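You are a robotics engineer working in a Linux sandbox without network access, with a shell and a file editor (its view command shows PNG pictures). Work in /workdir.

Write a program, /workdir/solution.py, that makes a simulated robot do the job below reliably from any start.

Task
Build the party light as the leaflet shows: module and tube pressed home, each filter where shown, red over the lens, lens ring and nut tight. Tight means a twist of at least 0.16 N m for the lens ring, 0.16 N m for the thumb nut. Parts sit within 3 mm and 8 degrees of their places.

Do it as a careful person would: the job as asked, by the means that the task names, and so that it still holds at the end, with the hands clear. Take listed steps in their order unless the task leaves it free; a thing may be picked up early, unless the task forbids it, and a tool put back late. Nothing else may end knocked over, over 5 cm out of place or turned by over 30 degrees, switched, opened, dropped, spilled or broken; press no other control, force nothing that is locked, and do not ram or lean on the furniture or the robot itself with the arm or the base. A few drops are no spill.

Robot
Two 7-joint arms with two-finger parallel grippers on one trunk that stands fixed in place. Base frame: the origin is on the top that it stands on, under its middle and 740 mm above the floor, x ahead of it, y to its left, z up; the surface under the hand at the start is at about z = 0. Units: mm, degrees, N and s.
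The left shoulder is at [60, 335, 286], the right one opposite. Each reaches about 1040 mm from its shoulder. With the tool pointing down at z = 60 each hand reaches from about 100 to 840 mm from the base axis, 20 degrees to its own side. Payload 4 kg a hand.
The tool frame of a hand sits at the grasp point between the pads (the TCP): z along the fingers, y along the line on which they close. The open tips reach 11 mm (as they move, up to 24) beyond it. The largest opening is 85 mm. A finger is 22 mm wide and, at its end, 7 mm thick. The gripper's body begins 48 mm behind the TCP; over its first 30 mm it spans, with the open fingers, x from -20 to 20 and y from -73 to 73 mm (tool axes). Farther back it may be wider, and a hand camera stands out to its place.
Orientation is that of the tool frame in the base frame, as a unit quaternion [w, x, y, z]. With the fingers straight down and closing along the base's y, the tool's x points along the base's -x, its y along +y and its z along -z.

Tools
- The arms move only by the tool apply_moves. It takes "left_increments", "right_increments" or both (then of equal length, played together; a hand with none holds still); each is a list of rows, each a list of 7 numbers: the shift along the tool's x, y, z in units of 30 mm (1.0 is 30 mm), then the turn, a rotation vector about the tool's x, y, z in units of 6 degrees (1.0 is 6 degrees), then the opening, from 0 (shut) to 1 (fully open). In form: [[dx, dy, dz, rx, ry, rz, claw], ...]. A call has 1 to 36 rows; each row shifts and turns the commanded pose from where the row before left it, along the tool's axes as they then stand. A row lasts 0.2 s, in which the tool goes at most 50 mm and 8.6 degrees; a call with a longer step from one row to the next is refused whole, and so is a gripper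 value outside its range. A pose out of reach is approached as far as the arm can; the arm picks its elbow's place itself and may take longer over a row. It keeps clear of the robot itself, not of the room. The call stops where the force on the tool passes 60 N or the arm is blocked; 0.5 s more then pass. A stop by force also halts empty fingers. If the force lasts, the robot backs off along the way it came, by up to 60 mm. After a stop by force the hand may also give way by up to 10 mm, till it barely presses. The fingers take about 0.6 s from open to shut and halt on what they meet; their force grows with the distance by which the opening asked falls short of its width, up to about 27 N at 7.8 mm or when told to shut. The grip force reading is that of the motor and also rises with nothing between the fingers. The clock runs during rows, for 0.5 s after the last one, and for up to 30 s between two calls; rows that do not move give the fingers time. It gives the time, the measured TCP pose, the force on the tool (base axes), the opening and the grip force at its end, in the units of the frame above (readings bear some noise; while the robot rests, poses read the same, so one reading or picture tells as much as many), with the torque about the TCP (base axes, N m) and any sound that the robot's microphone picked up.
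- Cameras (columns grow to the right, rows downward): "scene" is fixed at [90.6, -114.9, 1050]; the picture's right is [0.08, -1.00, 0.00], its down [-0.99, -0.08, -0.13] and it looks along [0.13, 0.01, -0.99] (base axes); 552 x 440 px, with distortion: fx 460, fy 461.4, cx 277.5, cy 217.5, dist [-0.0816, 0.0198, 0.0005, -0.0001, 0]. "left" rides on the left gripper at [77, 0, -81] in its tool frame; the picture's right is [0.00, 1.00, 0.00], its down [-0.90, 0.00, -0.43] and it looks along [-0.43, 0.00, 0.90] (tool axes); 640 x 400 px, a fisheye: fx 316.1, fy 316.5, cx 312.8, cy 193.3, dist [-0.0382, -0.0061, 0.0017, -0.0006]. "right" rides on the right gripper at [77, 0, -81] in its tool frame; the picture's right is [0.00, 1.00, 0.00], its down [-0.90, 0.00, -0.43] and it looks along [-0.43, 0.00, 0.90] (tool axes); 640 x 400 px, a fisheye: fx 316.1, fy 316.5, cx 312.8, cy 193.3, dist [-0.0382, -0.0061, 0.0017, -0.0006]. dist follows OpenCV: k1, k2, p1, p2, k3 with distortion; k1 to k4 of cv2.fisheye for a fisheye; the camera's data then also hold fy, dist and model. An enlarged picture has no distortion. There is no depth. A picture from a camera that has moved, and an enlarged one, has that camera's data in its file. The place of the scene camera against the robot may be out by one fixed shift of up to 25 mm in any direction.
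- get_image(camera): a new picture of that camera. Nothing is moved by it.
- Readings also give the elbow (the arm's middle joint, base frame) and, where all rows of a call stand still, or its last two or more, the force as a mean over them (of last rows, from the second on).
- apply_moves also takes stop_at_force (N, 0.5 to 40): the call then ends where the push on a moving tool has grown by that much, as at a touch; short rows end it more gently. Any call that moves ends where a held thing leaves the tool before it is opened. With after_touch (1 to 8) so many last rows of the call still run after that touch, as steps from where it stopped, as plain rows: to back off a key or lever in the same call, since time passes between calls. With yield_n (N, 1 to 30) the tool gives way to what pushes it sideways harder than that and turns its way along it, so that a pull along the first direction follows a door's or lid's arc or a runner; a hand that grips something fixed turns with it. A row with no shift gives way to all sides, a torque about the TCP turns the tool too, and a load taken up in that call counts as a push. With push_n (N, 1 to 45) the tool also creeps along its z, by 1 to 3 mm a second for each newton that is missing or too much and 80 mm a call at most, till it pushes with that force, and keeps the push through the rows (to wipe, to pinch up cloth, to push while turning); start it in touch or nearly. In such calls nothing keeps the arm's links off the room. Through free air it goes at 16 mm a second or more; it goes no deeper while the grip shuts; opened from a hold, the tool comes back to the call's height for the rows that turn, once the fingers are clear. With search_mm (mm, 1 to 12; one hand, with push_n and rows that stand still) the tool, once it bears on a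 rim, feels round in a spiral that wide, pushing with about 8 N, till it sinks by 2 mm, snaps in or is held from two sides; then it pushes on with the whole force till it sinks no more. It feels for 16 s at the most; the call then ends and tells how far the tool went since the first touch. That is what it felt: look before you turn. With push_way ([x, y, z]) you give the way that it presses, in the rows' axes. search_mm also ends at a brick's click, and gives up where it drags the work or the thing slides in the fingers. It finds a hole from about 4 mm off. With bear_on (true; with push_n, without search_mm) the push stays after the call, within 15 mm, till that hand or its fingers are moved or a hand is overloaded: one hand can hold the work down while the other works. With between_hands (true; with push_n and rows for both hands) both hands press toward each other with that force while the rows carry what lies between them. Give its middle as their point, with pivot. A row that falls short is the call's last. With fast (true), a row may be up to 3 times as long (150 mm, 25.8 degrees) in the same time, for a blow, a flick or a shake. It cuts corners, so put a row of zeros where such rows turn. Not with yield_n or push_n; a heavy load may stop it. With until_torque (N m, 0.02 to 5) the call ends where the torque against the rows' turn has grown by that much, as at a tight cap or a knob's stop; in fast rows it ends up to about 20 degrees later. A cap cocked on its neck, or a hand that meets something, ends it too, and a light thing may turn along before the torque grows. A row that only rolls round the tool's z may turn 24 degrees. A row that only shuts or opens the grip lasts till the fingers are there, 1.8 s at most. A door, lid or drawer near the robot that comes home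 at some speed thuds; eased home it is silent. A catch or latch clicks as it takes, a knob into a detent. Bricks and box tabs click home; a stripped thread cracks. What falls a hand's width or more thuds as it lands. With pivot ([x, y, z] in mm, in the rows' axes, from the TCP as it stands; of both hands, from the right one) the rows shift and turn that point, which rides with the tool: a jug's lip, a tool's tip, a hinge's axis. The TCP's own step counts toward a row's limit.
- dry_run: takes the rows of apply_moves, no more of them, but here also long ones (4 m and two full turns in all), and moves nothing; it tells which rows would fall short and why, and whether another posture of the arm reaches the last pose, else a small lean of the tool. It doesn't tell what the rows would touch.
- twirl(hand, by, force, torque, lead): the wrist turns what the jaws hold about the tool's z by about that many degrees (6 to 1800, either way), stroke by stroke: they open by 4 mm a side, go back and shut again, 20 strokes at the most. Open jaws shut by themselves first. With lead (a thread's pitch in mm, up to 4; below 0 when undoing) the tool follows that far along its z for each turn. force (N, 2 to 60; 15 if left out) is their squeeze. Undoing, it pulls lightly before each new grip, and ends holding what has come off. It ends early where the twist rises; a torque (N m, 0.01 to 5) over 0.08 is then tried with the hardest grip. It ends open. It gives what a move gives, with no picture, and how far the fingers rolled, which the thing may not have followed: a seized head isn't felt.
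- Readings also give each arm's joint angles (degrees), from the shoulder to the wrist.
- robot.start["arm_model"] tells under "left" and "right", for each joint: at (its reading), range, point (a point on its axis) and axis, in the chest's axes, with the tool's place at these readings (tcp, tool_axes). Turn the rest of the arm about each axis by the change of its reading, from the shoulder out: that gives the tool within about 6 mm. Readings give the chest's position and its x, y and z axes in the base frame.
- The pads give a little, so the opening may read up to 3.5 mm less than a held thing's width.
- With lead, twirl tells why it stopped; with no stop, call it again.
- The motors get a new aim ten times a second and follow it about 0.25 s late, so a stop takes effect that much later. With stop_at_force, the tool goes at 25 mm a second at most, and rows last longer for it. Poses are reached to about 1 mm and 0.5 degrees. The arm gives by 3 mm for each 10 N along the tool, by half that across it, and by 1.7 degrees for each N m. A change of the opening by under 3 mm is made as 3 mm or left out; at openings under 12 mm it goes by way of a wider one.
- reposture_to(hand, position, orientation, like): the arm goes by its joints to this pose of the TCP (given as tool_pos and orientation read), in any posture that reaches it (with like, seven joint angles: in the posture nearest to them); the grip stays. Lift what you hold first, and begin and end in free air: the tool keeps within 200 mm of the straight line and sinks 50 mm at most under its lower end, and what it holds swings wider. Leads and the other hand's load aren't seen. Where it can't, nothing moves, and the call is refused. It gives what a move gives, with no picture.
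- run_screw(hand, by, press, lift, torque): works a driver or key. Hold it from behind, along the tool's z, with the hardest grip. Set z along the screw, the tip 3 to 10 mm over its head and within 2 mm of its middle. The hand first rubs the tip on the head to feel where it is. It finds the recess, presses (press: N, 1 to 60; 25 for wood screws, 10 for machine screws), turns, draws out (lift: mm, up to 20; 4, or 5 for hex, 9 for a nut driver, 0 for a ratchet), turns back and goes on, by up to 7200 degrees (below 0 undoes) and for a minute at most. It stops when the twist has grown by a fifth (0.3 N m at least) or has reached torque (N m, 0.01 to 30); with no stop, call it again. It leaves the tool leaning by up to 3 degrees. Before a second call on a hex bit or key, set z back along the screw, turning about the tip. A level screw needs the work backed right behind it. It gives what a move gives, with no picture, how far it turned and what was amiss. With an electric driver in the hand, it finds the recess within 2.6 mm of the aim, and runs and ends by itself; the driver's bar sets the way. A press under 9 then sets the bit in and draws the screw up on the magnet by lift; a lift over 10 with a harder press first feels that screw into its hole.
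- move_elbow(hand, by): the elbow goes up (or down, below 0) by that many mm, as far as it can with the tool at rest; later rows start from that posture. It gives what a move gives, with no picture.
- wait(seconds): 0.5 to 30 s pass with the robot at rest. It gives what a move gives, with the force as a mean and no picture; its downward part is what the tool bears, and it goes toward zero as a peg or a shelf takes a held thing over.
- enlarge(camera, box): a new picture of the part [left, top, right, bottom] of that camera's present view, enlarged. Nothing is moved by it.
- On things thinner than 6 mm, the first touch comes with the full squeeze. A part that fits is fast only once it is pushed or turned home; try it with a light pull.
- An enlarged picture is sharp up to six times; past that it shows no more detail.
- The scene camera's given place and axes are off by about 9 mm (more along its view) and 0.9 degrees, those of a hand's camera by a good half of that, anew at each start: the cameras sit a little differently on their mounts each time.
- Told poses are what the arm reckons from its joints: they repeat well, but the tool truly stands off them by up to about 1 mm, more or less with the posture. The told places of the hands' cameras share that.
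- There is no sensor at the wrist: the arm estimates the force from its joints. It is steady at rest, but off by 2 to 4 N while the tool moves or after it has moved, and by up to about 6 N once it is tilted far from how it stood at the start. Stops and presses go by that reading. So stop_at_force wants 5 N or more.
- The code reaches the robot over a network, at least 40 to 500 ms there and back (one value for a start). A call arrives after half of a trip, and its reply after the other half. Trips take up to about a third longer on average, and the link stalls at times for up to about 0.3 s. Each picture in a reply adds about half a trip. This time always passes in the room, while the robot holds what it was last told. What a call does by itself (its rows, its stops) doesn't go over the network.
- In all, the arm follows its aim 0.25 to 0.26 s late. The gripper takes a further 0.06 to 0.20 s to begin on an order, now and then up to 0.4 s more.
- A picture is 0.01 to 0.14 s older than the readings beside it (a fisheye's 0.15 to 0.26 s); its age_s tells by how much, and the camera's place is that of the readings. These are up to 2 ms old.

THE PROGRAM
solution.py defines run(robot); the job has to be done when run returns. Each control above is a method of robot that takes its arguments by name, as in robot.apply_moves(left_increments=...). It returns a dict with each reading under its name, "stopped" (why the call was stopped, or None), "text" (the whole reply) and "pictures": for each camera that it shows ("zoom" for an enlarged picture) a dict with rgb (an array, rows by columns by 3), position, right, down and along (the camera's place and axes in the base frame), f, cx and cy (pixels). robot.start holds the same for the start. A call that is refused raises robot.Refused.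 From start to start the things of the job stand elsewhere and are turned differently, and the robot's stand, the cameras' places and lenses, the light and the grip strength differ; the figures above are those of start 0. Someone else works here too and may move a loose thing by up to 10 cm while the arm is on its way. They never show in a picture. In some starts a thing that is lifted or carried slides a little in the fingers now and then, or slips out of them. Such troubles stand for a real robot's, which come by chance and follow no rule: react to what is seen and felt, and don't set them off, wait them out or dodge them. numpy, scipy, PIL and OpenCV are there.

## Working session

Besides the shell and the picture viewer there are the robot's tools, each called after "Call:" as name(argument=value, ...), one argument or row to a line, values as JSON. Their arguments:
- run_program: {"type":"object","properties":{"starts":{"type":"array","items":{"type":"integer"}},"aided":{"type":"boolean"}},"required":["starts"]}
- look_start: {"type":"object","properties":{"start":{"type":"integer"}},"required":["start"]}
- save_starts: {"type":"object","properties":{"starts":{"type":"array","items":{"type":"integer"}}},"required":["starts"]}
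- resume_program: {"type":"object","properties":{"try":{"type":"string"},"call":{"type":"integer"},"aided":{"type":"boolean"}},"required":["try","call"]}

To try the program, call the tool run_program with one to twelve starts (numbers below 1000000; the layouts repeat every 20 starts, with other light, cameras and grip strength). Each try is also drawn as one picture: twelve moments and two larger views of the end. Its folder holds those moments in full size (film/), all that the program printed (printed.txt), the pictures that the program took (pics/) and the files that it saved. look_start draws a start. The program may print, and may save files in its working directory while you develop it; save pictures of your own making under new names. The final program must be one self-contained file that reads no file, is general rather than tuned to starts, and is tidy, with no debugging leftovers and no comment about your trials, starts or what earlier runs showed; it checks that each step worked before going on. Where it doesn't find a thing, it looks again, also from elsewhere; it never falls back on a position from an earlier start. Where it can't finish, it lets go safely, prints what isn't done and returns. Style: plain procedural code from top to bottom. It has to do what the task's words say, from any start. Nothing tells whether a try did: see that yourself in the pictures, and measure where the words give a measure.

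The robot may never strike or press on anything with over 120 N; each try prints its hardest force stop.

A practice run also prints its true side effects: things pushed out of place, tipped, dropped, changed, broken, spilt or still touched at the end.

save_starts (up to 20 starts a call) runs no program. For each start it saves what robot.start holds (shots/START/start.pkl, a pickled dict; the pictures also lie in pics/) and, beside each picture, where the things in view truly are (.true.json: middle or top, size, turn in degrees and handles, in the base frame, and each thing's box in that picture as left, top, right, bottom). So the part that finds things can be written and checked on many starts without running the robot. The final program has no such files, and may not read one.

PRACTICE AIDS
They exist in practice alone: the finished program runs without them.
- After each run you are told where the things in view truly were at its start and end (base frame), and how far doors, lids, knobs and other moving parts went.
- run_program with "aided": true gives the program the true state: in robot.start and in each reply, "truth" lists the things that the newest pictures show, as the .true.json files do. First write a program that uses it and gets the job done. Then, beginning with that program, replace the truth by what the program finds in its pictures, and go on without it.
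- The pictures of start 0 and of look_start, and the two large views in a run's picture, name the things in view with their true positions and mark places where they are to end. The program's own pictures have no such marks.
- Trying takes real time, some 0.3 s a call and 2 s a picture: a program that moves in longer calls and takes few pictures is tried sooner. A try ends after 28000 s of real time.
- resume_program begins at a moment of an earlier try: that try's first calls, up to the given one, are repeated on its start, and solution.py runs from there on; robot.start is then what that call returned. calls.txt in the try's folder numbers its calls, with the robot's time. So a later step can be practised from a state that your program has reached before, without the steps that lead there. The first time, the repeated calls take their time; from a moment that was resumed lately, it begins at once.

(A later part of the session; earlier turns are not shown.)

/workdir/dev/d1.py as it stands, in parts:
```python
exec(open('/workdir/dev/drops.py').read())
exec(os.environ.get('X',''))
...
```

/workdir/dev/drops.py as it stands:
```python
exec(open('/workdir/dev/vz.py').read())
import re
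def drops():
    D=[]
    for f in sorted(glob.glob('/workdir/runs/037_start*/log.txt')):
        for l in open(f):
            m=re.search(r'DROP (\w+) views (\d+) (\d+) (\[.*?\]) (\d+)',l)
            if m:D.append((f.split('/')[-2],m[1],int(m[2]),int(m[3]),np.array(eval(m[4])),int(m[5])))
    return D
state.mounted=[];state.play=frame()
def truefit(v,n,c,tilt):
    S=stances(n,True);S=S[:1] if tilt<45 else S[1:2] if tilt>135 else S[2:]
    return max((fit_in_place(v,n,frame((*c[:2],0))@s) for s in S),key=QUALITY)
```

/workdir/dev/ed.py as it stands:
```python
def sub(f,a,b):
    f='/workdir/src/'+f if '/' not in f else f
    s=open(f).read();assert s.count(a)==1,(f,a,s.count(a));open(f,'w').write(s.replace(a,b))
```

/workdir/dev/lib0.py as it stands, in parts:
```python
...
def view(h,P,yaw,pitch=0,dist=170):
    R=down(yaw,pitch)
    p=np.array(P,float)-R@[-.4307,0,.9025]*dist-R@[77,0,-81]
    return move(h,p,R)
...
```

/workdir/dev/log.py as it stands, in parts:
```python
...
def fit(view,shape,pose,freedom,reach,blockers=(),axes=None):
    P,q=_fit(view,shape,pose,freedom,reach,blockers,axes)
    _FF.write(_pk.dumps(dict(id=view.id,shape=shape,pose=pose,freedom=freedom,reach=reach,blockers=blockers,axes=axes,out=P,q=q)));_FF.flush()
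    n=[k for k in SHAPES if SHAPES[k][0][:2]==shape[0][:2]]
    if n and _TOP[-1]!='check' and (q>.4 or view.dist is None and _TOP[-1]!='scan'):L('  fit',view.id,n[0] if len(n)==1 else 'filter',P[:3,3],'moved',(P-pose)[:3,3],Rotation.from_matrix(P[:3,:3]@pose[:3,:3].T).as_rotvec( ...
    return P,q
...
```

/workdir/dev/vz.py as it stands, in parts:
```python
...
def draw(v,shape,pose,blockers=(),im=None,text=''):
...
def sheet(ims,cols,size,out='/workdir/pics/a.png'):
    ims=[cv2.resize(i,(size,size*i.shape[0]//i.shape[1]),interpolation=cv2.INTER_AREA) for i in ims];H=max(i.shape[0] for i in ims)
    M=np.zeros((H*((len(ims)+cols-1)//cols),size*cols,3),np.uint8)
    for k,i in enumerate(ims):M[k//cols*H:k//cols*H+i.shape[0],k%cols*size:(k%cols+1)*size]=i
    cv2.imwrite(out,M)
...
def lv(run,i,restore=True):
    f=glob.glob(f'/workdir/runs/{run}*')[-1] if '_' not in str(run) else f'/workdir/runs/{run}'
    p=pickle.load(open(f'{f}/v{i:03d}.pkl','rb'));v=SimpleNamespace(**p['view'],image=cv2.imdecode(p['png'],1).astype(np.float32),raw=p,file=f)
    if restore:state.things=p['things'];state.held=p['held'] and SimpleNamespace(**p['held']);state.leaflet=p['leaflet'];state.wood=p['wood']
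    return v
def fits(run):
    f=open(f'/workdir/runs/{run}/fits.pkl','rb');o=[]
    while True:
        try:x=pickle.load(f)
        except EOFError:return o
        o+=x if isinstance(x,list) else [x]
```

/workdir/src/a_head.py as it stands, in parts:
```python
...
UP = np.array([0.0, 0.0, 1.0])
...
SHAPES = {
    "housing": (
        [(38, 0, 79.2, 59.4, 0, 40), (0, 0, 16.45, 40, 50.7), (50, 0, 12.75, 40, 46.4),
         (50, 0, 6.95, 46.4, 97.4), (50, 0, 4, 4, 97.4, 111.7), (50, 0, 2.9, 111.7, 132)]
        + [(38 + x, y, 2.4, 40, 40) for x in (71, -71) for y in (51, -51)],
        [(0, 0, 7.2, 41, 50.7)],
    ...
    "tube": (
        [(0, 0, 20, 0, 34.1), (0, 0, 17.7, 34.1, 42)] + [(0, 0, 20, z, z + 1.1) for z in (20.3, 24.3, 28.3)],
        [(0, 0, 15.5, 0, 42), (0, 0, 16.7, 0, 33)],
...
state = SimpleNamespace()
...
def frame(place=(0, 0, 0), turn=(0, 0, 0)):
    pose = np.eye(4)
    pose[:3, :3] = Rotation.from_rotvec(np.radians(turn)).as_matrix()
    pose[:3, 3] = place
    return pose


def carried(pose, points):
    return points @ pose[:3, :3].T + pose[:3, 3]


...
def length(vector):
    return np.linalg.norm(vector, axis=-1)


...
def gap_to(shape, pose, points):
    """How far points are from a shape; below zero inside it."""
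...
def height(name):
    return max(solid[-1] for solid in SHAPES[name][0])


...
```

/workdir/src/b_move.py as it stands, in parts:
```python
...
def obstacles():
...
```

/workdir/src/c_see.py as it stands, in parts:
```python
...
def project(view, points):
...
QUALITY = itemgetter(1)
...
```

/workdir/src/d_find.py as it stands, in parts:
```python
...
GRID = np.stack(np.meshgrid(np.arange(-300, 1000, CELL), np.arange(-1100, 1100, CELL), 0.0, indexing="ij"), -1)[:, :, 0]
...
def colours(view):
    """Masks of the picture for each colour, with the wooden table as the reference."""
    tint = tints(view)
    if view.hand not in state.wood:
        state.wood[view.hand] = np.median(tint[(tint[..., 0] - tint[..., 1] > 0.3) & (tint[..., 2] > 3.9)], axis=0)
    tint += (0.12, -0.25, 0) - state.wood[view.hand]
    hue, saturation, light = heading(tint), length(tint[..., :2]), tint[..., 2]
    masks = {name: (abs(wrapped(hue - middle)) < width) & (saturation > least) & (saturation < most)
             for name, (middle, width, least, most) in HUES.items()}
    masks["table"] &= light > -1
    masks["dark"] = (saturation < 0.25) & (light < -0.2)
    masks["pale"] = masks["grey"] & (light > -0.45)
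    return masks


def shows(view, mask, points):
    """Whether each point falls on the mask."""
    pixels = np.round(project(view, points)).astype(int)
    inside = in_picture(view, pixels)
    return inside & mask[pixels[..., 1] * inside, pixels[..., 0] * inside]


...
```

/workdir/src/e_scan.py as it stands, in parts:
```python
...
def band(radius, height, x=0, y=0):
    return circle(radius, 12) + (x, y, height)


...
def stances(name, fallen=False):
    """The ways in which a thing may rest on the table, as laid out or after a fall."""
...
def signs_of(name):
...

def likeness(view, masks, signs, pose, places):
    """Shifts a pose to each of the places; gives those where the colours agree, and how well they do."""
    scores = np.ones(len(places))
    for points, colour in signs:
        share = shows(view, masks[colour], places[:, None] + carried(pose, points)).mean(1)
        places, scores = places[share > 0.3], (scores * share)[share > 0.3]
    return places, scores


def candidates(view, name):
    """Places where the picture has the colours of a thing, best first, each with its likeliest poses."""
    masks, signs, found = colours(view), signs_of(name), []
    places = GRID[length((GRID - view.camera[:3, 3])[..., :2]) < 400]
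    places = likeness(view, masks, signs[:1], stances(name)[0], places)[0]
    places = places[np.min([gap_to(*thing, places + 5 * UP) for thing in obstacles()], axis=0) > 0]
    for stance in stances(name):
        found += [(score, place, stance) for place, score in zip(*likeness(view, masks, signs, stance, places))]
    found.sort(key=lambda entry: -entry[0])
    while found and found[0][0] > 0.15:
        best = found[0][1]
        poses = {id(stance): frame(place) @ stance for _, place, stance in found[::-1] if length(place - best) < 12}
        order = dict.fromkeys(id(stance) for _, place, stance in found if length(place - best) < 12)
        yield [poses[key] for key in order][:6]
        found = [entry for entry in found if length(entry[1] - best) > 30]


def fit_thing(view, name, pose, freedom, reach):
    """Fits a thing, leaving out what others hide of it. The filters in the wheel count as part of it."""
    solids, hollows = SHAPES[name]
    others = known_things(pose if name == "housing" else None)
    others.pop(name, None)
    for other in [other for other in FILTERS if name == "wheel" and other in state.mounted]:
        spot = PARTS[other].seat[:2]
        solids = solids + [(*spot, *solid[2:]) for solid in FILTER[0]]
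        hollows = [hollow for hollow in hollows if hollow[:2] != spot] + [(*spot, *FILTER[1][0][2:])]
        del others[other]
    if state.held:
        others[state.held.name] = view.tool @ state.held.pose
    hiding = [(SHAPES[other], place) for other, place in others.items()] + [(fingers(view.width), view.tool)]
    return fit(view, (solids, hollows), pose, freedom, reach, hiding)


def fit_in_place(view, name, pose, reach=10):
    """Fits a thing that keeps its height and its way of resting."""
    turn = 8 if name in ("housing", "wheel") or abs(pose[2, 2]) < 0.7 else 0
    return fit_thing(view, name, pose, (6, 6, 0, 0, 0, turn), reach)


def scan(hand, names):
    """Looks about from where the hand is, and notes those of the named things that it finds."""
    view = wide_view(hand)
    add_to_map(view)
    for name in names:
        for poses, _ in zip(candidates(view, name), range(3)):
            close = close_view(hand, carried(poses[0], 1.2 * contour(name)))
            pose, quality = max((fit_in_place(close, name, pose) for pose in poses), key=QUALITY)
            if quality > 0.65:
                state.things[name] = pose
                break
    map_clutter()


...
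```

```bash
cd /workdir; cat > /tmp/t.py <<'EOF'
exec(open('/workdir/dev/vz.py').read())
ims=[]
for run in ['036_start0','036_start8','036_start4','036_start2','036_start7','036_start9','037_start1','037_start13','037_start14','037_start17','037_start3','037_start6']:
    F=fits(run);best={}
    for f in F:
        n='tube' if f['shape'][0][0][2]==20 else None
        if n and f['id'] and (f['id'] not in best or f['q']>best[f['id']][1]['q']):best[f['id']]=(n,f)
    for i,(n,f) in best.items():
        if f['q']<.45 or (run[:3]=='037' and i>24):continue
        v=lv(run,i);p,q=fit(v,SHAPES[n],f['pose'],f['freedom'],f['reach'],f['blockers'],f['axes'])
        kind='grip' if f['axes'] is not None else 'table'
        t=[t for t in (v.raw['truth'] or []) if t['name']=='lens tube']
        e=lambda P:(carried(P,np.array([0,0,21.]))-t[0]['centre']) if t else None
        print(run,i,kind,'%.2f %.2f'%(f['q'],q),e(f['out']),e(p))
        if kind=='grip':ims.append(draw(v,SHAPES[n],p,f['blockers'],text=f'{q:.2f}'))
sheet(ims,4,400)
EOF
python3 /tmp/t.py
```

```text
036_start0 15 table 0.79 0.83 [ 0.93 -2.    0.  ] [ 0.95 -2.02  0.  ]
036_start0 29 table 0.84 0.90 [-0.34 -0.26  0.  ] [-0.36 -0.25  0.  ]
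036_start0 30 grip 0.85 0.86 [0.02 0.55 0.1 ] [-0.38  0.37  0.1 ]
036_start8 17 table 0.77 0.82 [-1.64 -0.15  0.  ] [-1.64 -0.14  0.  ]
036_start8 31 table 0.87 0.85 [-0.87 -0.11  0.  ] [-0.85 -0.09  0.  ]
036_start8 32 grip 0.83 0.80 [-0.64 -0.45  1.15] [-1.2  -0.56  1.64]
036_start4 8 table 0.95 0.91 [ 1.41 -0.78  0.  ] [ 1.46 -0.85  0.  ]
036_start4 26 table 0.87 0.89 [0.89 0.29 0.  ] [0.9  0.33 0.  ]
036_start4 27 grip 0.84 0.82 [1.34 1.23 0.7 ] [1.62 1.37 0.7 ]
036_start2 10 table 0.86 0.83 [-0.85 -1.37  0.  ] [-0.82 -1.17  0.  ]
036_start7 7 table 0.94 0.95 [-0.34  0.59  0.  ] [-0.29  0.64  0.  ]
036_start7 30 table 0.82 0.79 [-0.94  0.39  0.  ] [-0.88  0.37  0.  ]
036_start7 32 table 0.98 0.99 [-0.15  0.68  0.  ] [-0.14  0.7   0.  ]
036_start7 33 table 0.83 0.76 [-1.01  0.45  0.  ] [-1.01  0.46  0.  ]
036_start7 35 table 0.50 0.36 [0.15 0.79 0.  ] [2.08 5.39 0.  ]
036_start7 43 table 0.48 0.44 [1.77 1.15 0.  ] [5.2  1.85 0.  ]
036_start7 55 table 0.48 0.54 [5.56 3.55 0.  ] [-1.26 -0.36  0.  ]
036_start7 67 table 0.48 0.54 [ 3.62 -4.99  0.  ] [-2.99  1.52  0.  ]
036_start7 95 table 0.50 0.46 [-0.07  1.27  0.  ] [2.38 4.97 0.  ]
036_start7 115 table 0.49 0.62 [4.64 2.35 0.  ] [-4.55 -3.46  0.  ]
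036_start7 127 table 0.48 0.57 [ 2.96 -5.2   0.  ] [-6.74  3.43  0.  ]
036_start7 137 table 0.46 0.30 [-224.98 -286.12    0.  ] [-227.17 -279.65    0.  ]
036_start9 9 table 0.87 0.88 [-0.3  -1.08  0.  ] [-0.3  -0.83  0.  ]
036_start9 30 table 0.85 0.83 [ 0.72 -0.63  0.  ] [ 0.84 -0.49  0.  ]
036_start9 31 grip 0.83 0.82 [0.9  0.61 0.86] [0.98 1.17 1.34]
036_start9 33 grip 0.80 0.86 [0.81 0.12 0.29] [1.1  0.91 1.05]
036_start9 35 grip 0.85 0.76 [ 0.5 -0.1  0.1] [ 0.49 -0.07  0.08]
036_start9 36 table 0.86 0.89 [ 1.03 -0.04  0.  ] [ 0.94 -0.07  0.  ]
036_start9 37 grip 0.82 0.84 [0.99 0.01 1.01] [1.05 0.62 1.56]
036_start9 39 grip 0.81 0.75 [0.92 0.31 0.3 ] [ 1.26 -0.14  0.29]
037_start1 9 table 0.83 0.84 [1.56 0.41 0.  ] [1.6  0.38 0.  ]
037_start13 9 table 0.82 0.84 [-0.76 -0.06  0.  ] [-0.75 -0.09  0.  ]
037_start14 8 table 0.47 0.45 [127.55 289.97   0.  ] [126.41 288.03   0.  ]
037_start14 21 table 0.81 0.80 [-0.79  0.63  0.  ] [-0.58  0.64  0.  ]
037_start17 8 table 0.90 0.89 [-0.49 -0.1   0.  ] [-0.29  0.17  0.  ]
037_start6 9 table 0.77 0.84 [-0.5   0.07  0.  ] [-0.5   0.07  0.  ]
037_start6 23 table 0.88 0.84 [-0.53 -0.41  0.  ] [-0.44 -0.42  0.  ]
```

```bash
cd /workdir; cat > /tmp/t.py <<'EOF'
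exec(open('/workdir/dev/vz.py').read())
S=[]
for run,i in [('036_start0',30),('036_start8',32),('036_start4',27),('036_start9',31),('036_start9',33),('036_start9',37)]:
    f=max([f for f in fits(run) if f['id']==i],key=lambda f:f['q']);S.append((lv(run,i),f))
for d in (-.3,0,.2,.4,.6,.8):
  for w in (1.0,1.2):
    sh=([(0, 0, 20, 0, 34.1), (0, 0, 17.7, 34.1, 42)] + [(0, 0, 20, z+d-w/2, z+d+w/2) for z in (20.85, 24.85, 28.85)],[(0, 0, 15.5, 0, 42), (0, 0, 16.7, 0, 33)])
    R=[fit(v,sh,f['out'],(2,.5,0,0,2,0),1,f['blockers'],f['axes']) for v,f in S]
    print(d,w,np.array([r[1] for r in R]),np.array([((r[0]-f['out'])[:3,3]@f['axes'])[0] for r,(v,f) in zip(R,S)]))
v,f=S[1];sheet([draw(v,SHAPES['tube'],f['out'],f['blockers']) for v,f in S[:2]],2,800)
EOF
python3 /tmp/t.py
```

```text
-0.3 1.0 [0.9  0.89 0.83 0.87 0.85 0.86] [0.27 0.14 0.17 0.09 0.07 0.03]
-0.3 1.2 [0.89 0.86 0.82 0.84 0.83 0.86] [0.33 0.22 0.19 0.14 0.13 0.06]
0 1.0 [0.85 0.85 0.82 0.85 0.81 0.84] [ 0.21  0.06  0.21  0.02  0.   -0.01]
0 1.2 [0.86 0.83 0.8  0.82 0.83 0.82] [ 0.34  0.21  0.39  0.1   0.1  -0.02]
0.2 1.0 [0.75 0.74 0.81 0.75 0.76 0.77] [ 0.03  0.    0.12  0.03 -0.01  0.01]
0.2 1.2 [0.81 0.76 0.78 0.79 0.79 0.8 ] [ 0.07  0.06  0.65  0.09  0.06 -0.04]
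0.4 1.0 [0.76 0.76 0.75 0.76 0.76 0.77] [ 0.08  0.    0.02  0.04 -0.03 -0.  ]
0.4 1.2 [0.75 0.75 0.79 0.74 0.8  0.75] [0.03 0.07 0.67 0.04 0.15 0.02]
0.6 1.0 [0.77 0.76 0.74 0.76 0.76 0.77] [ 0.08  0.02  0.06  0.01 -0.03 -0.03]
0.6 1.2 [0.76 0.77 0.73 0.77 0.76 0.77] [ 0.08  0.    0.4   0.03 -0.03 -0.01]
0.8 1.0 [0.76 0.72 0.72 0.73 0.72 0.74] [ 0.25  0.14  0.15  0.07  0.03 -0.  ]
0.8 1.2 [0.76 0.75 0.73 0.76 0.75 0.76] [ 0.09  0.02  0.06  0.02 -0.01 -0.02]
```

View /workdir/pics/a.png

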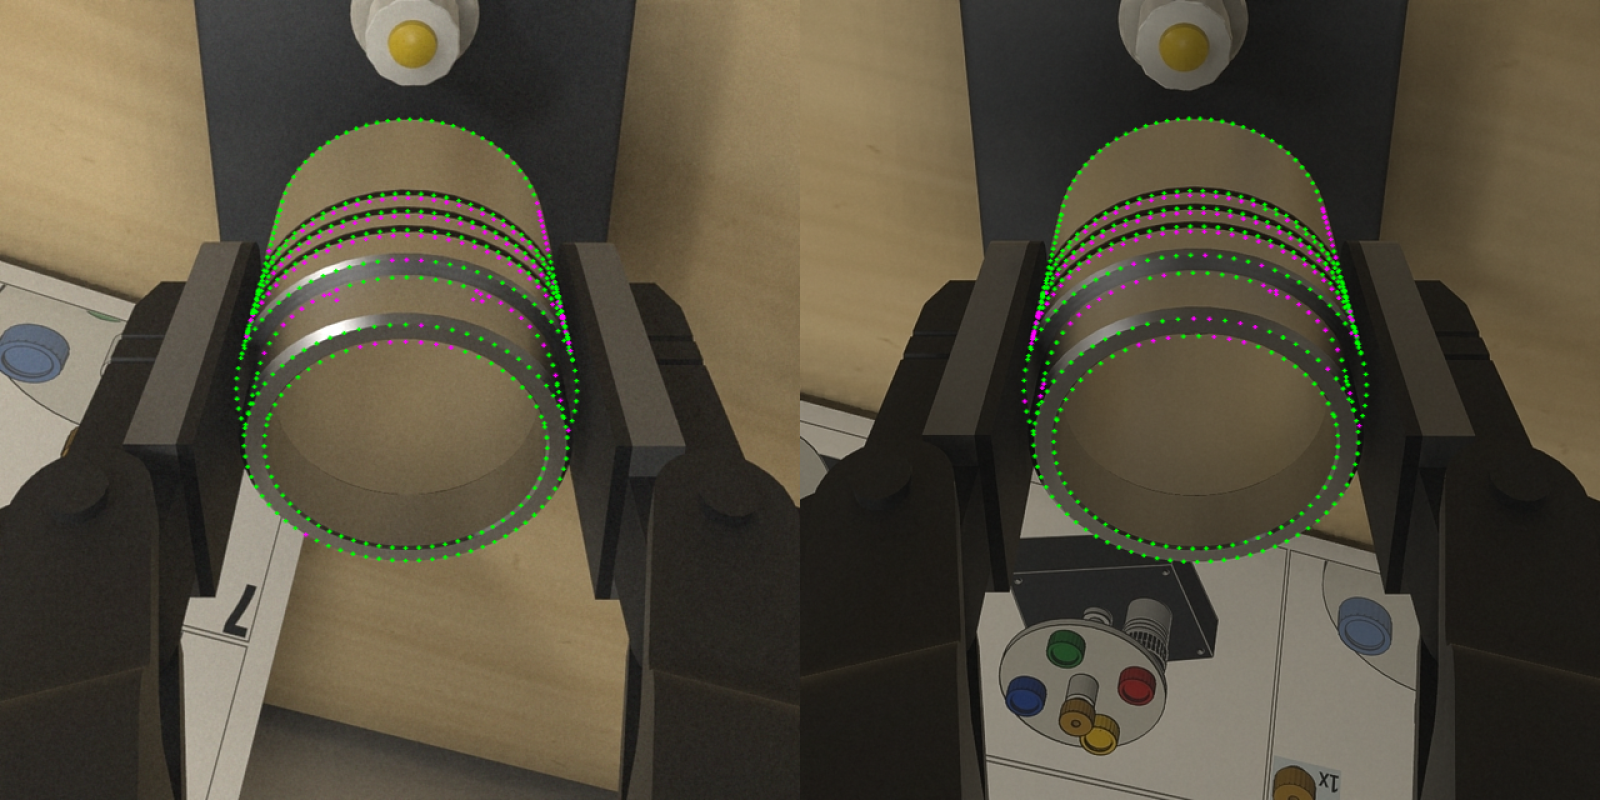

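```bash
cd /workdir; cat > /tmp/e.py <<'EOF'
exec(open('/workdir/dev/ed.py').read())
sub('a_head.py','z, z + 1.1) for z in (20.3, 24.3, 28.3)]','z, z + 1) for z in (20, 24, 28)]')
EOF
python3 /tmp/e.py; grep -B5 -A1 "left the tool" runs/03[67]*/log.txt | grep -v "truth" | cut -c6-170 | head -120
```

```text
036_start4/log.txt- 787.7    twist 2552 0.21 S 0.33 [3.5, -0.4, -4.1] [223.9, 1.1, 146.4] [223.4  -0.  148.2  76.9   0. ] 28.4
036_start4/log.txt- 788.8    twist 2567 0.23 S 0.46 [0.0, 0.8, -3.1] [222.5, 1.2, 146.1] [223.6  -0.1 148.2  61.9   0. ] 28.8
036_start4/log.txt- 789.9    twist 2582 0.13 S 0.50 [-2.5, 1.3, -4.7] [220.8, 1.6, 147.0] [222.2   0.7 148.2  46.9   0. ] 28.0
036_start4/log.txt- 791.0    twist 2597 -0.05 S 0.36 [-3.6, -3.8, 0.2] [218.9, 0.9, 147.1] [221.    1.8 148.2  31.9   0. ] 27.2
036_start4/log.txt- 792.5    twist 2612 -0.00 S 0.27 [-6.0, -4.0, -0.4] [216.2, 0.7, 149.4] [220.8   2.1 148.2  16.9   0. ] 0.0
036_start4/log.txt: 794.1    ! ['stopped in row 2 (right hand): the held thing left the tool; the commanded pose is now the measured one']
036_start4/log.txt: 794.1 tighten TROUBLE the right arm stopped: stopped in row 2 (right hand): the held thing left the tool; the commanded pose is now the measured 
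036_start4/log.txt- 794.1 back_off

036_start7/log.txt-  76.9 travel left [415.4 215.   96.7 218.2  25. ]
036_start7/log.txt-  76.9 park right
036_start7/log.txt-  76.9 travel right [  60. -630.  350.  -90.    0.]
036_start7/log.txt-  95.4   fit 20 module [390.7 195.6  11.4] moved [-0.2 -0.1  0. ] [ 0.   0.  -0.4] q 0.84
036_start7/log.txt: 102.2    ! ['stopped in row 6 (left hand): the held thing left the tool; the commanded pose is now the measured one']
036_start7/log.txt: 102.2 pick TROUBLE the left arm stopped: stopped in row 6 (left hand): the held thing left the tool; the commanded pose is now the measured one
036_start7/log.txt- 102.2 back_off

036_start7/log.txt- 288.5 mount tube
036_start7/log.txt- 288.5 pick tube left [329.7 306.6  36.5   0.    0. ]
036_start7/log.txt- 289.9 travel left [329.7 306.6 106.5   0.    0. ]
036_start7/log.txt- 298.9   fit 30 tube [329.1 306.4   0. ] moved [-0.6 -0.2  0. ] [0. 0. 0.] q 0.82
036_start7/log.txt: 306.5    ! ['stopped in row 5 (left hand): the held thing left the tool; the commanded pose is now the measured one']
036_start7/log.txt: 306.5 pick TROUBLE the left arm stopped: stopped in row 5 (left hand): the held thing left the tool; the commanded pose is now the measured one
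036_start7/log.txt- 306.5 back_off

036_start7/log.txt- 314.2 pick tube left [330.2 333.5  38.1  50.  -10. ]
036_start7/log.txt- 316.8 travel left [330.2 333.5 108.1  50.  -10. ]
036_start7/log.txt- 321.0   fit 33 tube [327.  330.4   0. ] moved [-0.9 -0.2  0. ] [0. 0. 0.] q 0.83
036_start7/log.txt- 329.3 travel left [ 309.3 -127.9  190.   372.7  -10. ]
036_start7/log.txt: 331.4    ! ['heard: thud', 'stopped (left hand): the held thing left the tool; the commanded pose is now the measured one']
036_start7/log.txt: 331.4 travel TROUBLE the left arm stopped: stopped (left hand): the held thing left the tool; the commanded pose is now the measured one
036_start7/log.txt- 331.4 back_off

037_start3/log.txt- 316.5   fit 59 filter [ 153.4 -241.2    0. ] moved [0.4 0.6 0. ] [0. 0. 0.] q 0.95
037_start3/log.txt- 324.4   fit 60 filter [ 152.7 -240.6  157.9] moved [-0.3  0.   0. ] [ 0.  -0.1 -0. ] q 0.95
037_start3/log.txt- 324.4   fit 60 filter [ 152.2 -240.6  157.4] moved [-0.5 -0.  -0.5] [-0.   0.5  0. ] q 0.98
037_start3/log.txt- 324.4 travel left [  60.   660.   190.  -138.2  -41.6]
037_start3/log.txt: 332.2    ! ['heard: thud', 'stopped (left hand): the held thing left the tool; the commanded pose is now the measured one']
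037_start3/log.txt: 332.2 travel TROUBLE the left arm stopped: stopped (left hand): the held thing left the tool; the commanded pose is now the measured one
037_start3/log.txt: 332.2 FAILED red the left arm stopped: stopped (left hand): the held thing left the tool; the commanded pose is now the measured one
037_start3/log.txt- 332.2 back_off

037_start3/log.txt- 472.0   fit 71 nut [ 491.6 -197.3   16. ] moved [-2.6  0.9  0. ] [0. 0. 0.] q 0.75
037_start3/log.txt- 479.5 REGRASP nut
037_start3/log.txt- 479.5 put_down
037_start3/log.txt- 479.5 travel left [317.2 -50.  190.   30.  -44.9]
037_start3/log.txt: 483.9    ! ['stopped (left hand): the held thing left the tool; the commanded pose is now the measured one']
037_start3/log.txt: 483.9 travel TROUBLE the left arm stopped: stopped (left hand): the held thing left the tool; the commanded pose is now the measured one
037_start3/log.txt: 483.9 FAILED nut the left arm stopped: stopped (left hand): the held thing left the tool; the commanded pose is now the measured one
037_start3/log.txt- 483.9 back_off

037_start6/log.txt-  87.3   fit 21 ring [423.1  91.2   0. ] moved [ 0.9 -0.6  0. ] [0. 0. 0.] q 0.99
037_start6/log.txt-  95.1   fit 22 ring [423.1  91.  164. ] moved [ 0.1 -0.   0. ] [ 0.  -0.7  0. ] q 0.84
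037_start6/log.txt-  95.1   fit 22 ring [422.1  90.9 163. ] moved [-1.1 -0.  -1. ] [-0.  1. -0.] q 0.93
037_start6/log.txt-  95.1 travel right [340.  500.  190.   77.9  39.8]
037_start6/log.txt:  99.3    ! ['stopped (right hand): the held thing left the tool; the commanded pose is now the measured one']
037_start6/log.txt:  99.3 travel TROUBLE the right arm stopped: stopped (right hand): the held thing left the tool; the commanded pose is now the measured one
037_start6/log.txt:  99.3 FAILED ring the right arm stopped: stopped (right hand): the held thing left the tool; the commanded pose is now the measured one
037_start6/log.txt-  99.3 back_off

037_start6/log.txt- 125.2   fit 24 nut [332.5 -28.9   0. ] moved [ 0.  -0.2  0. ] [0. 0. 0.] q 0.96
037_start6/log.txt- 132.6   fit 25 nut [331.9 -29.4 163. ] moved [-0.1 -0.  -0. ] [-0.  -0.3 -0. ] q 0.80
037_start6/log.txt- 132.6   fit 25 nut [332.1 -29.4 163.2] moved [ 0.2 -0.   0.2] [-0.  -0.2 -0. ] q 0.80
037_start6/log.txt- 132.6 travel right [ 580.  -300.   190.   109.1   -0. ]
037_start6/log.txt: 138.0    ! ['heard: thud', 'stopped (right hand): the held thing left the tool; the commanded pose is now the measured one']
037_start6/log.txt: 138.0 travel TROUBLE the right arm stopped: stopped (right hand): the held thing left the tool; the commanded pose is now the measured one
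037_start6/log.txt: 138.0 FAILED nut the right arm stopped: stopped (right hand): the held thing left the tool; the commanded pose is now the measured one
037_start6/log.txt- 138.0 back_off

037_start6/log.txt- 247.9   fit 34 module [259.9 700.1  11.4] moved [-0.  -0.5  0. ] [0.  0.  0.1] q 0.90
037_start6/log.txt- 255.4   fit 35 module [260.1 699.3 175.8] moved [ 0.2 -0.1 -0.4] [-0.4 -0.4 -0. ] q 0.77
037_start6/log.txt- 255.4   fit 35 module [259.6 699.8 173.9] moved [-0.5  0.5 -1.9] [-0.8 -0.8 -0. ] q 0.91
037_start6/log.txt- 255.4 travel left [380.  660.  190.   68.2 -23.5]
037_start6/log.txt: 261.2    ! ['heard: thud', 'stopped (left hand): the held thing left the tool; the commanded pose is now the measured one']
037_start6/log.txt: 261.2 travel TROUBLE the left arm stopped: stopped (left hand): the held thing left the tool; the commanded pose is now the measured one
037_start6/log.txt: 261.2 FAILED module the left arm stopped: stopped (left hand): the held thing left the tool; the commanded pose is now the measured one
037_start6/log.txt- 261.2 back_off
```

```bash
cd /workdir; cat > /tmp/t.py <<'EOF'
exec(open('/workdir/dev/drops.py').read())
ims=[]
for r,n,w,i,c,t in drops():
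    if n in ('tube','module','ring') and t>20:
        v=lv(r,w);m=colours(v);px=project(v,c);h=32;K=100/h
        A=np.array([[K,0,100-K*px[0]],[0,K,100-K*px[1]]])
        im=v.image[...,::-1].astype(np.uint8)
        k=np.zeros_like(im);k[m['table']]=(0,80,120);k[m['dark']]=(90,0,0);k[m['grey']]=(128,128,128);k[m['pale']]=255;k[m['gold']]=(0,255,255)
        a=np.hstack([cv2.warpAffine(x,A,(200,200)) for x in (im,k)]);cv2.putText(a,f'{n} {t}',(4,20),0,.6,(255,255,0),2);ims.append(a)
sheet(ims,4,400)
EOF
python3 /tmp/t.py
```

```text
(no output)
```

View /workdir/pics/a.png

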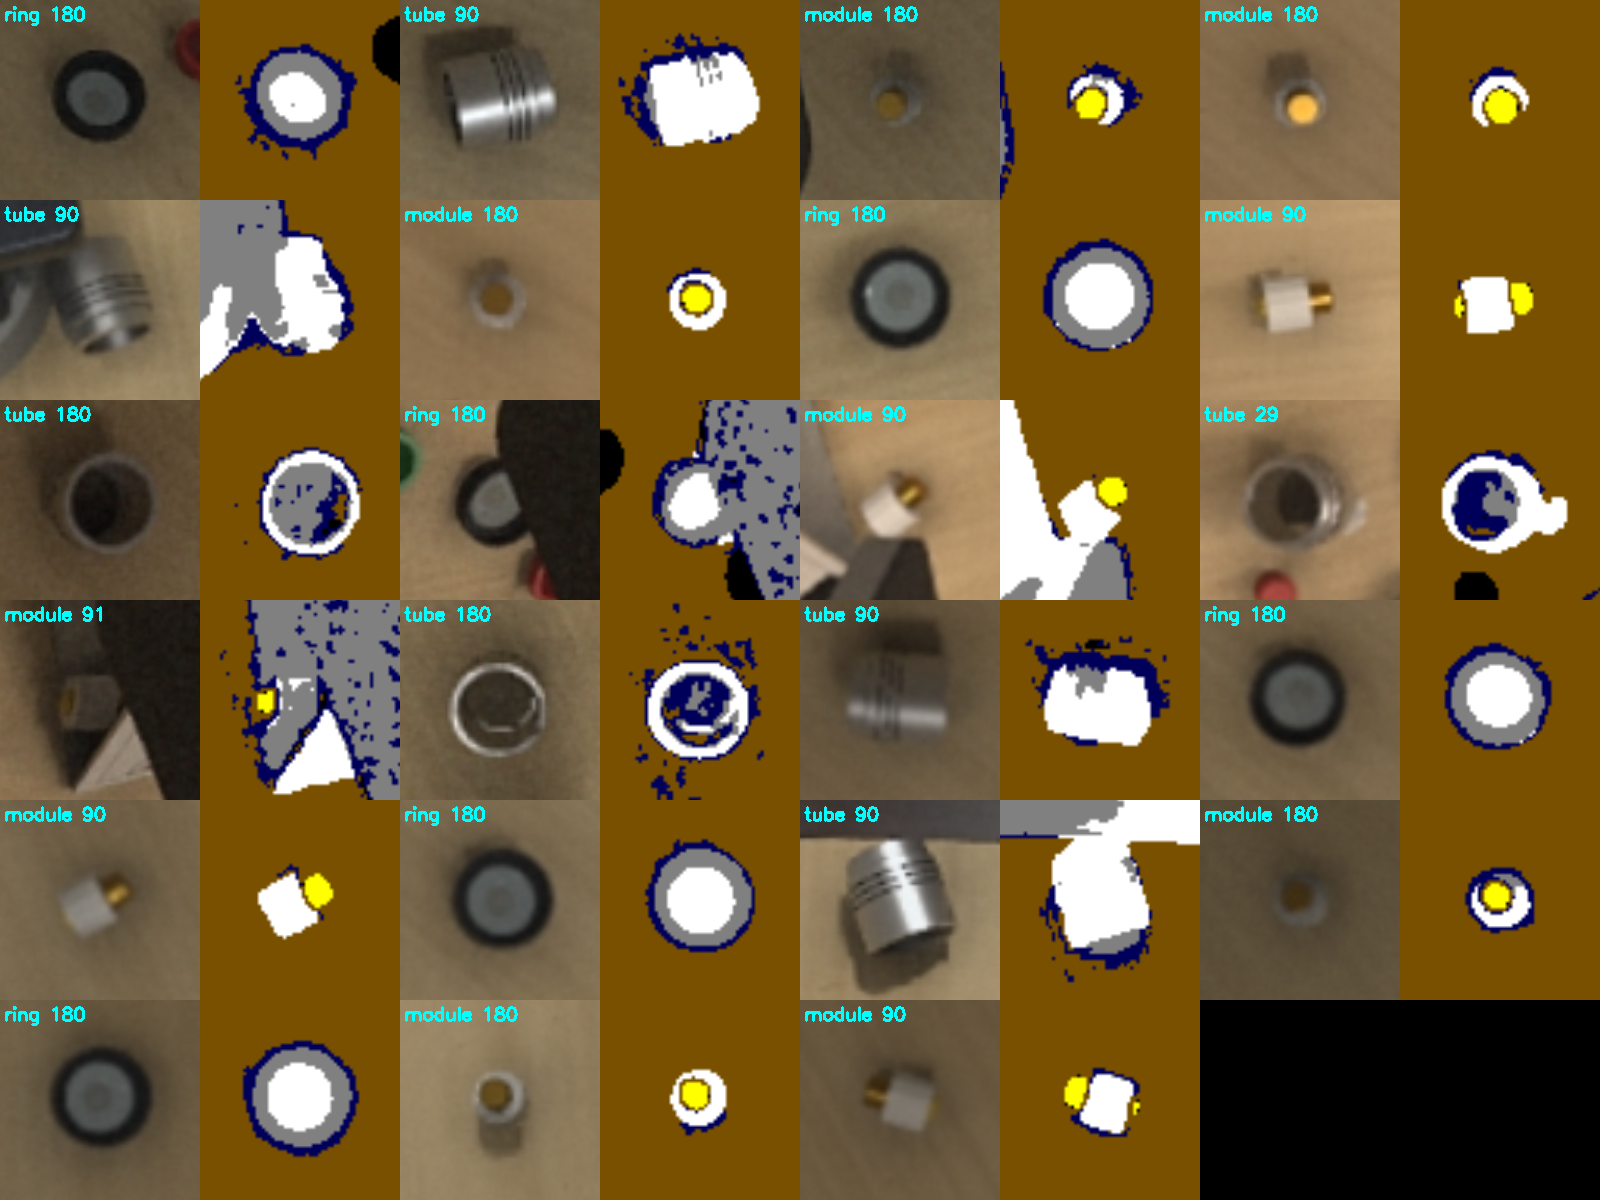

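```bash
cd /workdir; cat > /tmp/e.py <<'EOF'
exec(open('/workdir/dev/ed.py').read())
s=open('/workdir/src/e_scan.py').read()
a=s.index('def candidates');b=s.index('def fit_thing')
s=s[:a]+'''def candidates(view, name):
    """Places where the picture has the colours of a thing, best first, each with its likeliest poses."""
    masks, ways = colours(view), stances(name, fallen=name in state.last)
    places = GRID[length((GRID - view.camera[:3, 3])[..., :2]) < 400]
    places = likeness(view, masks, [(band(10, 8), "thing")], frame(), places)[0]
    places = places[np.min([gap_to(*thing, places + 5 * UP) for thing in obstacles()], axis=0) > 0]
    scores = np.zeros((len(ways), len(places)))
    for row, stance in zip(scores, ways):
        kept, values = likeness(view, masks, signs_of(name), stance, places, np.arange(len(places)))
        row[kept] = values
    while scores.size and scores.max() > 0.15:
        distance = length(places - places[scores.max(0).argmax()])
        near = (scores + 0.01 / (1 + distance)) * (distance < 12)
        yield [frame(places[near[i].argmax()]) @ ways[i] for i in np.argsort(-near.max(1))[:26]]
        scores[:, distance < 30] = 0


'''+s[b:]
a=s.index('def likeness');b=s.index('def candidates')
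s=s[:a]+'''def likeness(view, masks, signs, pose, places):
    """Shifts a pose to each of the places, and tells how well the colours agree there."""
    scores = np.ones(len(places))
    for points, colour in signs:
        share = shows(view, masks[colour], places[scores > 0, None] + carried(pose, points)).mean(1)
        scores[scores > 0] *= share * (share > 0.3)
    return scores


'''+s[b:]
open('/workdir/src/e_scan.py','w').write(s)
sub('e_scan.py','''    places = likeness(view, masks, [(band(10, 8), "thing")], frame(), places)[0]''','''    places = places[likeness(view, masks, [(band(10, 8), "thing")], frame(), places) > 0]''')
sub('e_scan.py','''    scores = np.zeros((len(ways), len(places)))
    for row, stance in zip(scores, ways):
        kept, values = likeness(view, masks, signs_of(name), stance, places, np.arange(len(places)))
        row[kept] = values
''','''    scores = np.array([likeness(view, masks, signs_of(name), stance, places) for stance in ways])
''')
sub('d_find.py','''    masks["dark"] =''','''    masks["thing"] = ~masks["table"]
    masks["dark"] =''')
sub('e_scan.py','''def scan(hand, names):''','''def best_fit(view, name, poses):
    """The best of several fits. An upturned part is favoured, as it shows most edges of an upright one too."""
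    return max((fit_in_place(view, name, pose) for pose in poses),
               key=lambda result: result[1] + 0.1 * (result[0][2, 2] < -0.7))


def scan(hand, names):''')
sub('e_scan.py','''            pose, quality = max((fit_in_place(close, name, pose) for pose in poses), key=QUALITY)
''','''            pose, quality = best_fit(close, name, poses)
''')
EOF
python3 /tmp/e.py
cat > dev/d5.py <<'EOF'
exec(open('/workdir/dev/drops.py').read())
for r,n,w,i,c,t in drops():
    vc=lv(r,i);v=lv(r,w);state.coming=[];state.last={n:0};state.things.pop(n,None);state.held=None
    t0=time.time();C=[p for p,_ in zip(candidates(v,n),range(12))];t0=time.time()-t0
    mid=lambda p:carried(p,np.array([0,0,height(n)/2]))
    d=[length((mid(p[0])-c)[:2]) for p in C];k=[j for j,x in enumerate(d) if x<15]
    o=''
    if k:
        p,q=best_fit(vc,n,C[k[0]]);o='tilt %d q %.2f err %.1f'%(np.degrees(np.arccos(np.clip(p[2,2],-1,1))),q,length((mid(p)-c)[:2]))
    print(r[4:],w,n,t,'n',len(C),'rank',k[:1],'%.1fs'%t0,o,flush=True)
EOF
python3 dev/d5.py
```

```text
start1 27 ring 0 n 12 rank [1] 0.8s tilt 0 q 0.97 err 0.1
start1 31 red 0 n 2 rank [0] 0.6s tilt 0 q 0.96 err 0.5
start1 35 nut 0 n 1 rank [0] 0.4s tilt 0 q 0.97 err 0.4
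start1 39 tube 0 n 12 rank [] 1.1s 
start1 44 ring 180 n 12 rank [10] 0.6s tilt 180 q 0.79 err 1.4
start1 48 red 0 n 1 rank [0] 0.6s tilt 0 q 0.91 err 1.1
start1 52 nut 180 n 2 rank [0] 0.4s tilt 180 q 0.87 err 0.2
start1 56 tube 90 n 12 rank [] 0.7s 
start1 60 module 180 n 1 rank [0] 0.6s tilt 180 q 0.97 err 1.0
start1 65 red 180 n 1 rank [0] 0.4s tilt 180 q 0.86 err 0.3
start1 71 nut 180 n 2 rank [0] 0.3s tilt 180 q 0.90 err 0.2
start13 28 module 180 n 1 rank [0] 0.8s tilt 180 q 0.95 err 0.9
start13 32 ring 0 n 12 rank [1] 0.7s tilt 0 q 0.89 err 0.8
start13 36 blue 180 n 1 rank [0] 0.4s tilt 180 q 0.76 err 1.1
start13 40 tube 90 n 12 rank [] 1.5s 
start13 44 nut 0 n 3 rank [0] 0.6s tilt 0 q 0.97 err 0.7
start13 50 module 180 n 0 rank [] 0.3s 
start13 54 ring 180 n 12 rank [2] 0.6s tilt 180 q 0.86 err 1.0
start13 60 blue 0 n 1 rank [0] 0.4s tilt 0 q 0.88 err 1.4
start13 64 nut 180 n 2 rank [0] 0.2s tilt 180 q 0.74 err 1.0
start13 70 module 90 n 1 rank [0] 0.3s tilt 89 q 0.93 err 1.5
start13 80 nut 180 n 1 rank [0] 0.4s tilt 180 q 0.80 err 0.8
start14 30 ring 0 n 12 rank [] 0.7s 
start14 36 module 0 n 1 rank [0] 0.7s tilt 0 q 0.83 err 1.6
start14 40 nut 180 n 1 rank [0] 0.3s tilt 180 q 0.88 err 1.8
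start14 44 tube 180 n 12 rank [9] 1.1s tilt 180 q 0.44 err 7.3
start14 48 yellow 0 n 1 rank [] 0.5s 
start14 52 ring 180 n 12 rank [] 0.4s 
start14 56 module 90 n 1 rank [0] 0.5s tilt 89 q 0.75 err 2.1
start14 62 nut 180 n 1 rank [0] 0.5s tilt 180 q 0.87 err 1.9
start14 68 tube 29 n 12 rank [1] 0.8s tilt 180 q 0.51 err 3.0
start14 72 yellow 180 n 2 rank [0] 0.4s tilt 180 q 0.86 err 1.8
start14 79 module 91 n 0 rank [] 0.4s 
start14 85 nut 90 n 3 rank [0] 0.3s tilt 89 q 0.84 err 2.5
start17 25 red 0 n 2 rank [] 0.7s 
start17 29 tube 180 n 12 rank [] 1.4s 
start17 37 ring 0 n 12 rank [1] 0.6s tilt 0 q 0.97 err 0.9
start17 41 red 180 n 1 rank [0] 0.6s tilt 180 q 0.77 err 0.4
start17 47 tube 90 n 12 rank [1] 1.4s tilt 89 q 0.82 err 0.8
start17 51 nut 110 n 1 rank [0] 0.5s tilt 89 q 0.49 err 4.8
start17 55 ring 180 n 12 rank [2] 0.8s tilt 180 q 0.89 err 0.2
start3 45 module 90 n 1 rank [0] 0.5s tilt 89 q 0.84 err 0.7
start3 49 ring 180 n 12 rank [6] 0.6s tilt 180 q 0.78 err 1.9
start3 53 nut 168 n 1 rank [0] 0.4s tilt 180 q 0.64 err 0.9
start3 57 tube 90 n 12 rank [] 0.7s 
start3 63 module 180 n 1 rank [0] 0.3s tilt 180 q 0.93 err 1.0
start3 69 ring 180 n 12 rank [] 1.4s 
start3 76 module 180 n 1 rank [0] 1.1s tilt 180 q 0.92 err 0.7
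start6 28 module 90 n 1 rank [0] 0.6s tilt 89 q 0.92 err 0.3
start6 32 red 180 n 1 rank [0] 0.3s tilt 180 q 0.85 err 1.2
start6 40 red 180 n 3 rank [] 0.3s 
```

```bash
cd /workdir; grep -B7 -A3 "blocked" runs/03[67]*/log.txt | grep -v "truth" | cut -c6-190 | head -70; grep -B6 -A12 -m1 "out of reach" runs/037_start17/log.txt | cut -c1-190
```

```text
037_start1/log.txt- 103.0 travel right [  60. -630.  350.  -90.    0.]
037_start1/log.txt- 122.5   fit 22 module [232.7 -59.6  11.4] moved [-0.9 -0.8  0. ] [0.  0.  0.2] q 0.96
037_start1/log.txt- 131.7   fit 23 module [232.6 -60.  173.7] moved [-0.2  0.2  0.1] [0.5 0.3 0. ] q 0.74
037_start1/log.txt- 131.7   fit 23 module [230.8 -57.2 172.6] moved [-1.8  2.8 -1.1] [0.9 0.6 0. ] q 0.99
037_start1/log.txt- 131.7 travel left [260.  820.  190.  -79.7  25.9]
037_start1/log.txt: 146.0    ! ['stopped (left hand): the arm was blocked (forearm on something outside); the commanded pose is now the measure']
037_start1/log.txt: 146.0 travel TROUBLE the left arm stopped: stopped (left hand): the arm was blocked (forearm on something outside); the commanded pose is now the measured one
037_start1/log.txt: 146.0 FAILED module the left arm stopped: stopped (left hand): the arm was blocked (forearm on something outside); the commanded pose is now the measured one
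037_start1/log.txt- 146.0 back_off
037_start1/log.txt- 146.0 put_down
037_start1/log.txt- 146.0 travel left [ 116.  -100.   190.     0.   -23.3]

037_start13/log.txt- 851.3 travel left [346.7 411.5 102.    0.    0. ]
037_start13/log.txt- 861.3   fit 73 filter [346.8 411.7   0. ] moved [0.1 0.2 0. ] [0. 0. 0.] q 0.98
037_start13/log.txt- 869.7   fit 74 filter [346.6 411.5 158.5] moved [ 0.7 -0.   0. ] [ 0. -0.  0.] q 0.90
037_start13/log.txt- 869.7   fit 74 filter [346.3 411.5 158.2] moved [-0.3 -0.  -0.3] [-0.   0.3 -0. ] q 0.95
037_start13/log.txt- 869.7 travel left [340.  700.  190.  115.6 -44.7]
037_start13/log.txt: 874.6    ! ['stopped (left hand): the arm was blocked (forearm on something outside); the commanded pose is now the measure']
037_start13/log.txt: 874.6 travel TROUBLE the left arm stopped: stopped (left hand): the arm was blocked (forearm on something outside); the commanded pose is now the measured one
037_start13/log.txt: 874.6 FAILED blue the left arm stopped: stopped (left hand): the arm was blocked (forearm on something outside); the commanded pose is now the measured one
037_start13/log.txt- 874.6 back_off
037_start13/log.txt- 876.2 put_down
037_start13/log.txt- 876.2 travel left [ 139.7 -140.   190.     0.1   -0.2]
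 254.8   fit 33 module [ 409.2 -125.7   11.4] moved [-1.8 -1.3  0. ] [0.  0.  0.4] q 0.88
 262.9   truth module ([416.0, -137.0, 173.0], -150.0, 90, [160.0, 187.0])
 262.9   fit 34 module [ 409.  -125.8  173.4] moved [-0.1  0.1  0.1] [-0. -0. -0.] q 0.89
 262.9   fit 34 module [ 407.6 -123.6  173.1] moved [-1.4  2.2 -0.3] [1.3 0.7 0. ] q 1.00
 262.9 travel right [580.  820.  190.  109.7 -43.2]
 264.9    REFUSED reposture_to it found no way there; nothing moved
 272.1    ! ['right hand out of reach, approached as far as the arm can: row 1 (row 1: joint 6 at its end (1 is at the shoul']
 272.1 travel TROUBLE the right arm stopped: out of reach
 272.1 FAILED module the right arm stopped: out of reach
 272.1 back_off
 273.4    ! ['right hand out of reach, approached as far as the arm can: row 3 (row 3: joint 6 at its end (1 is at the shoul']
 273.4 back_off TROUBLE the right arm stopped: out of reach
 273.4 back_off
 274.6    ! ['heard: thud']
 275.7    ! ['right hand out of reach, approached as far as the arm can: row 2 (row 2: joint 6 at its end (1 is at the shoul']
 275.7 back_off TROUBLE the right arm stopped: out of reach
 275.7 FAILED nut the right arm stopped: out of reach
 275.7 back_off
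 276.8    ! ['right hand out of reach, approached as far as the arm can: row 2 (row 2: joint 6 at its end (1 is at the shoul']
```

```bash
cd /workdir; ls runs/037_start1 | grep -v pkl; ls runs/037_start1/film; python3 - <<'EOF'
import cv2,glob,numpy as np
a=[cv2.imread(sorted(glob.glob(f'/workdir/runs/037_start{s}/film/*'))[k]) for s,k in ((1,2),(13,10))]
print([x.shape for x in a]);cv2.imwrite('/workdir/pics/a.png',np.hstack(a))
EOF
```

```text
calls.txt
film
film.png
log.txt
pics
printed.txt
solution.py
00_0s.png
01_34s.png
02_61s.png
03_101s.png
04_132s.png
05_171s.png
06_218s.png
07_279s.png
08_358s.png
09_502s.png
10_635s.png
11_759s.png
[(400, 640, 3), (400, 640, 3)]
```

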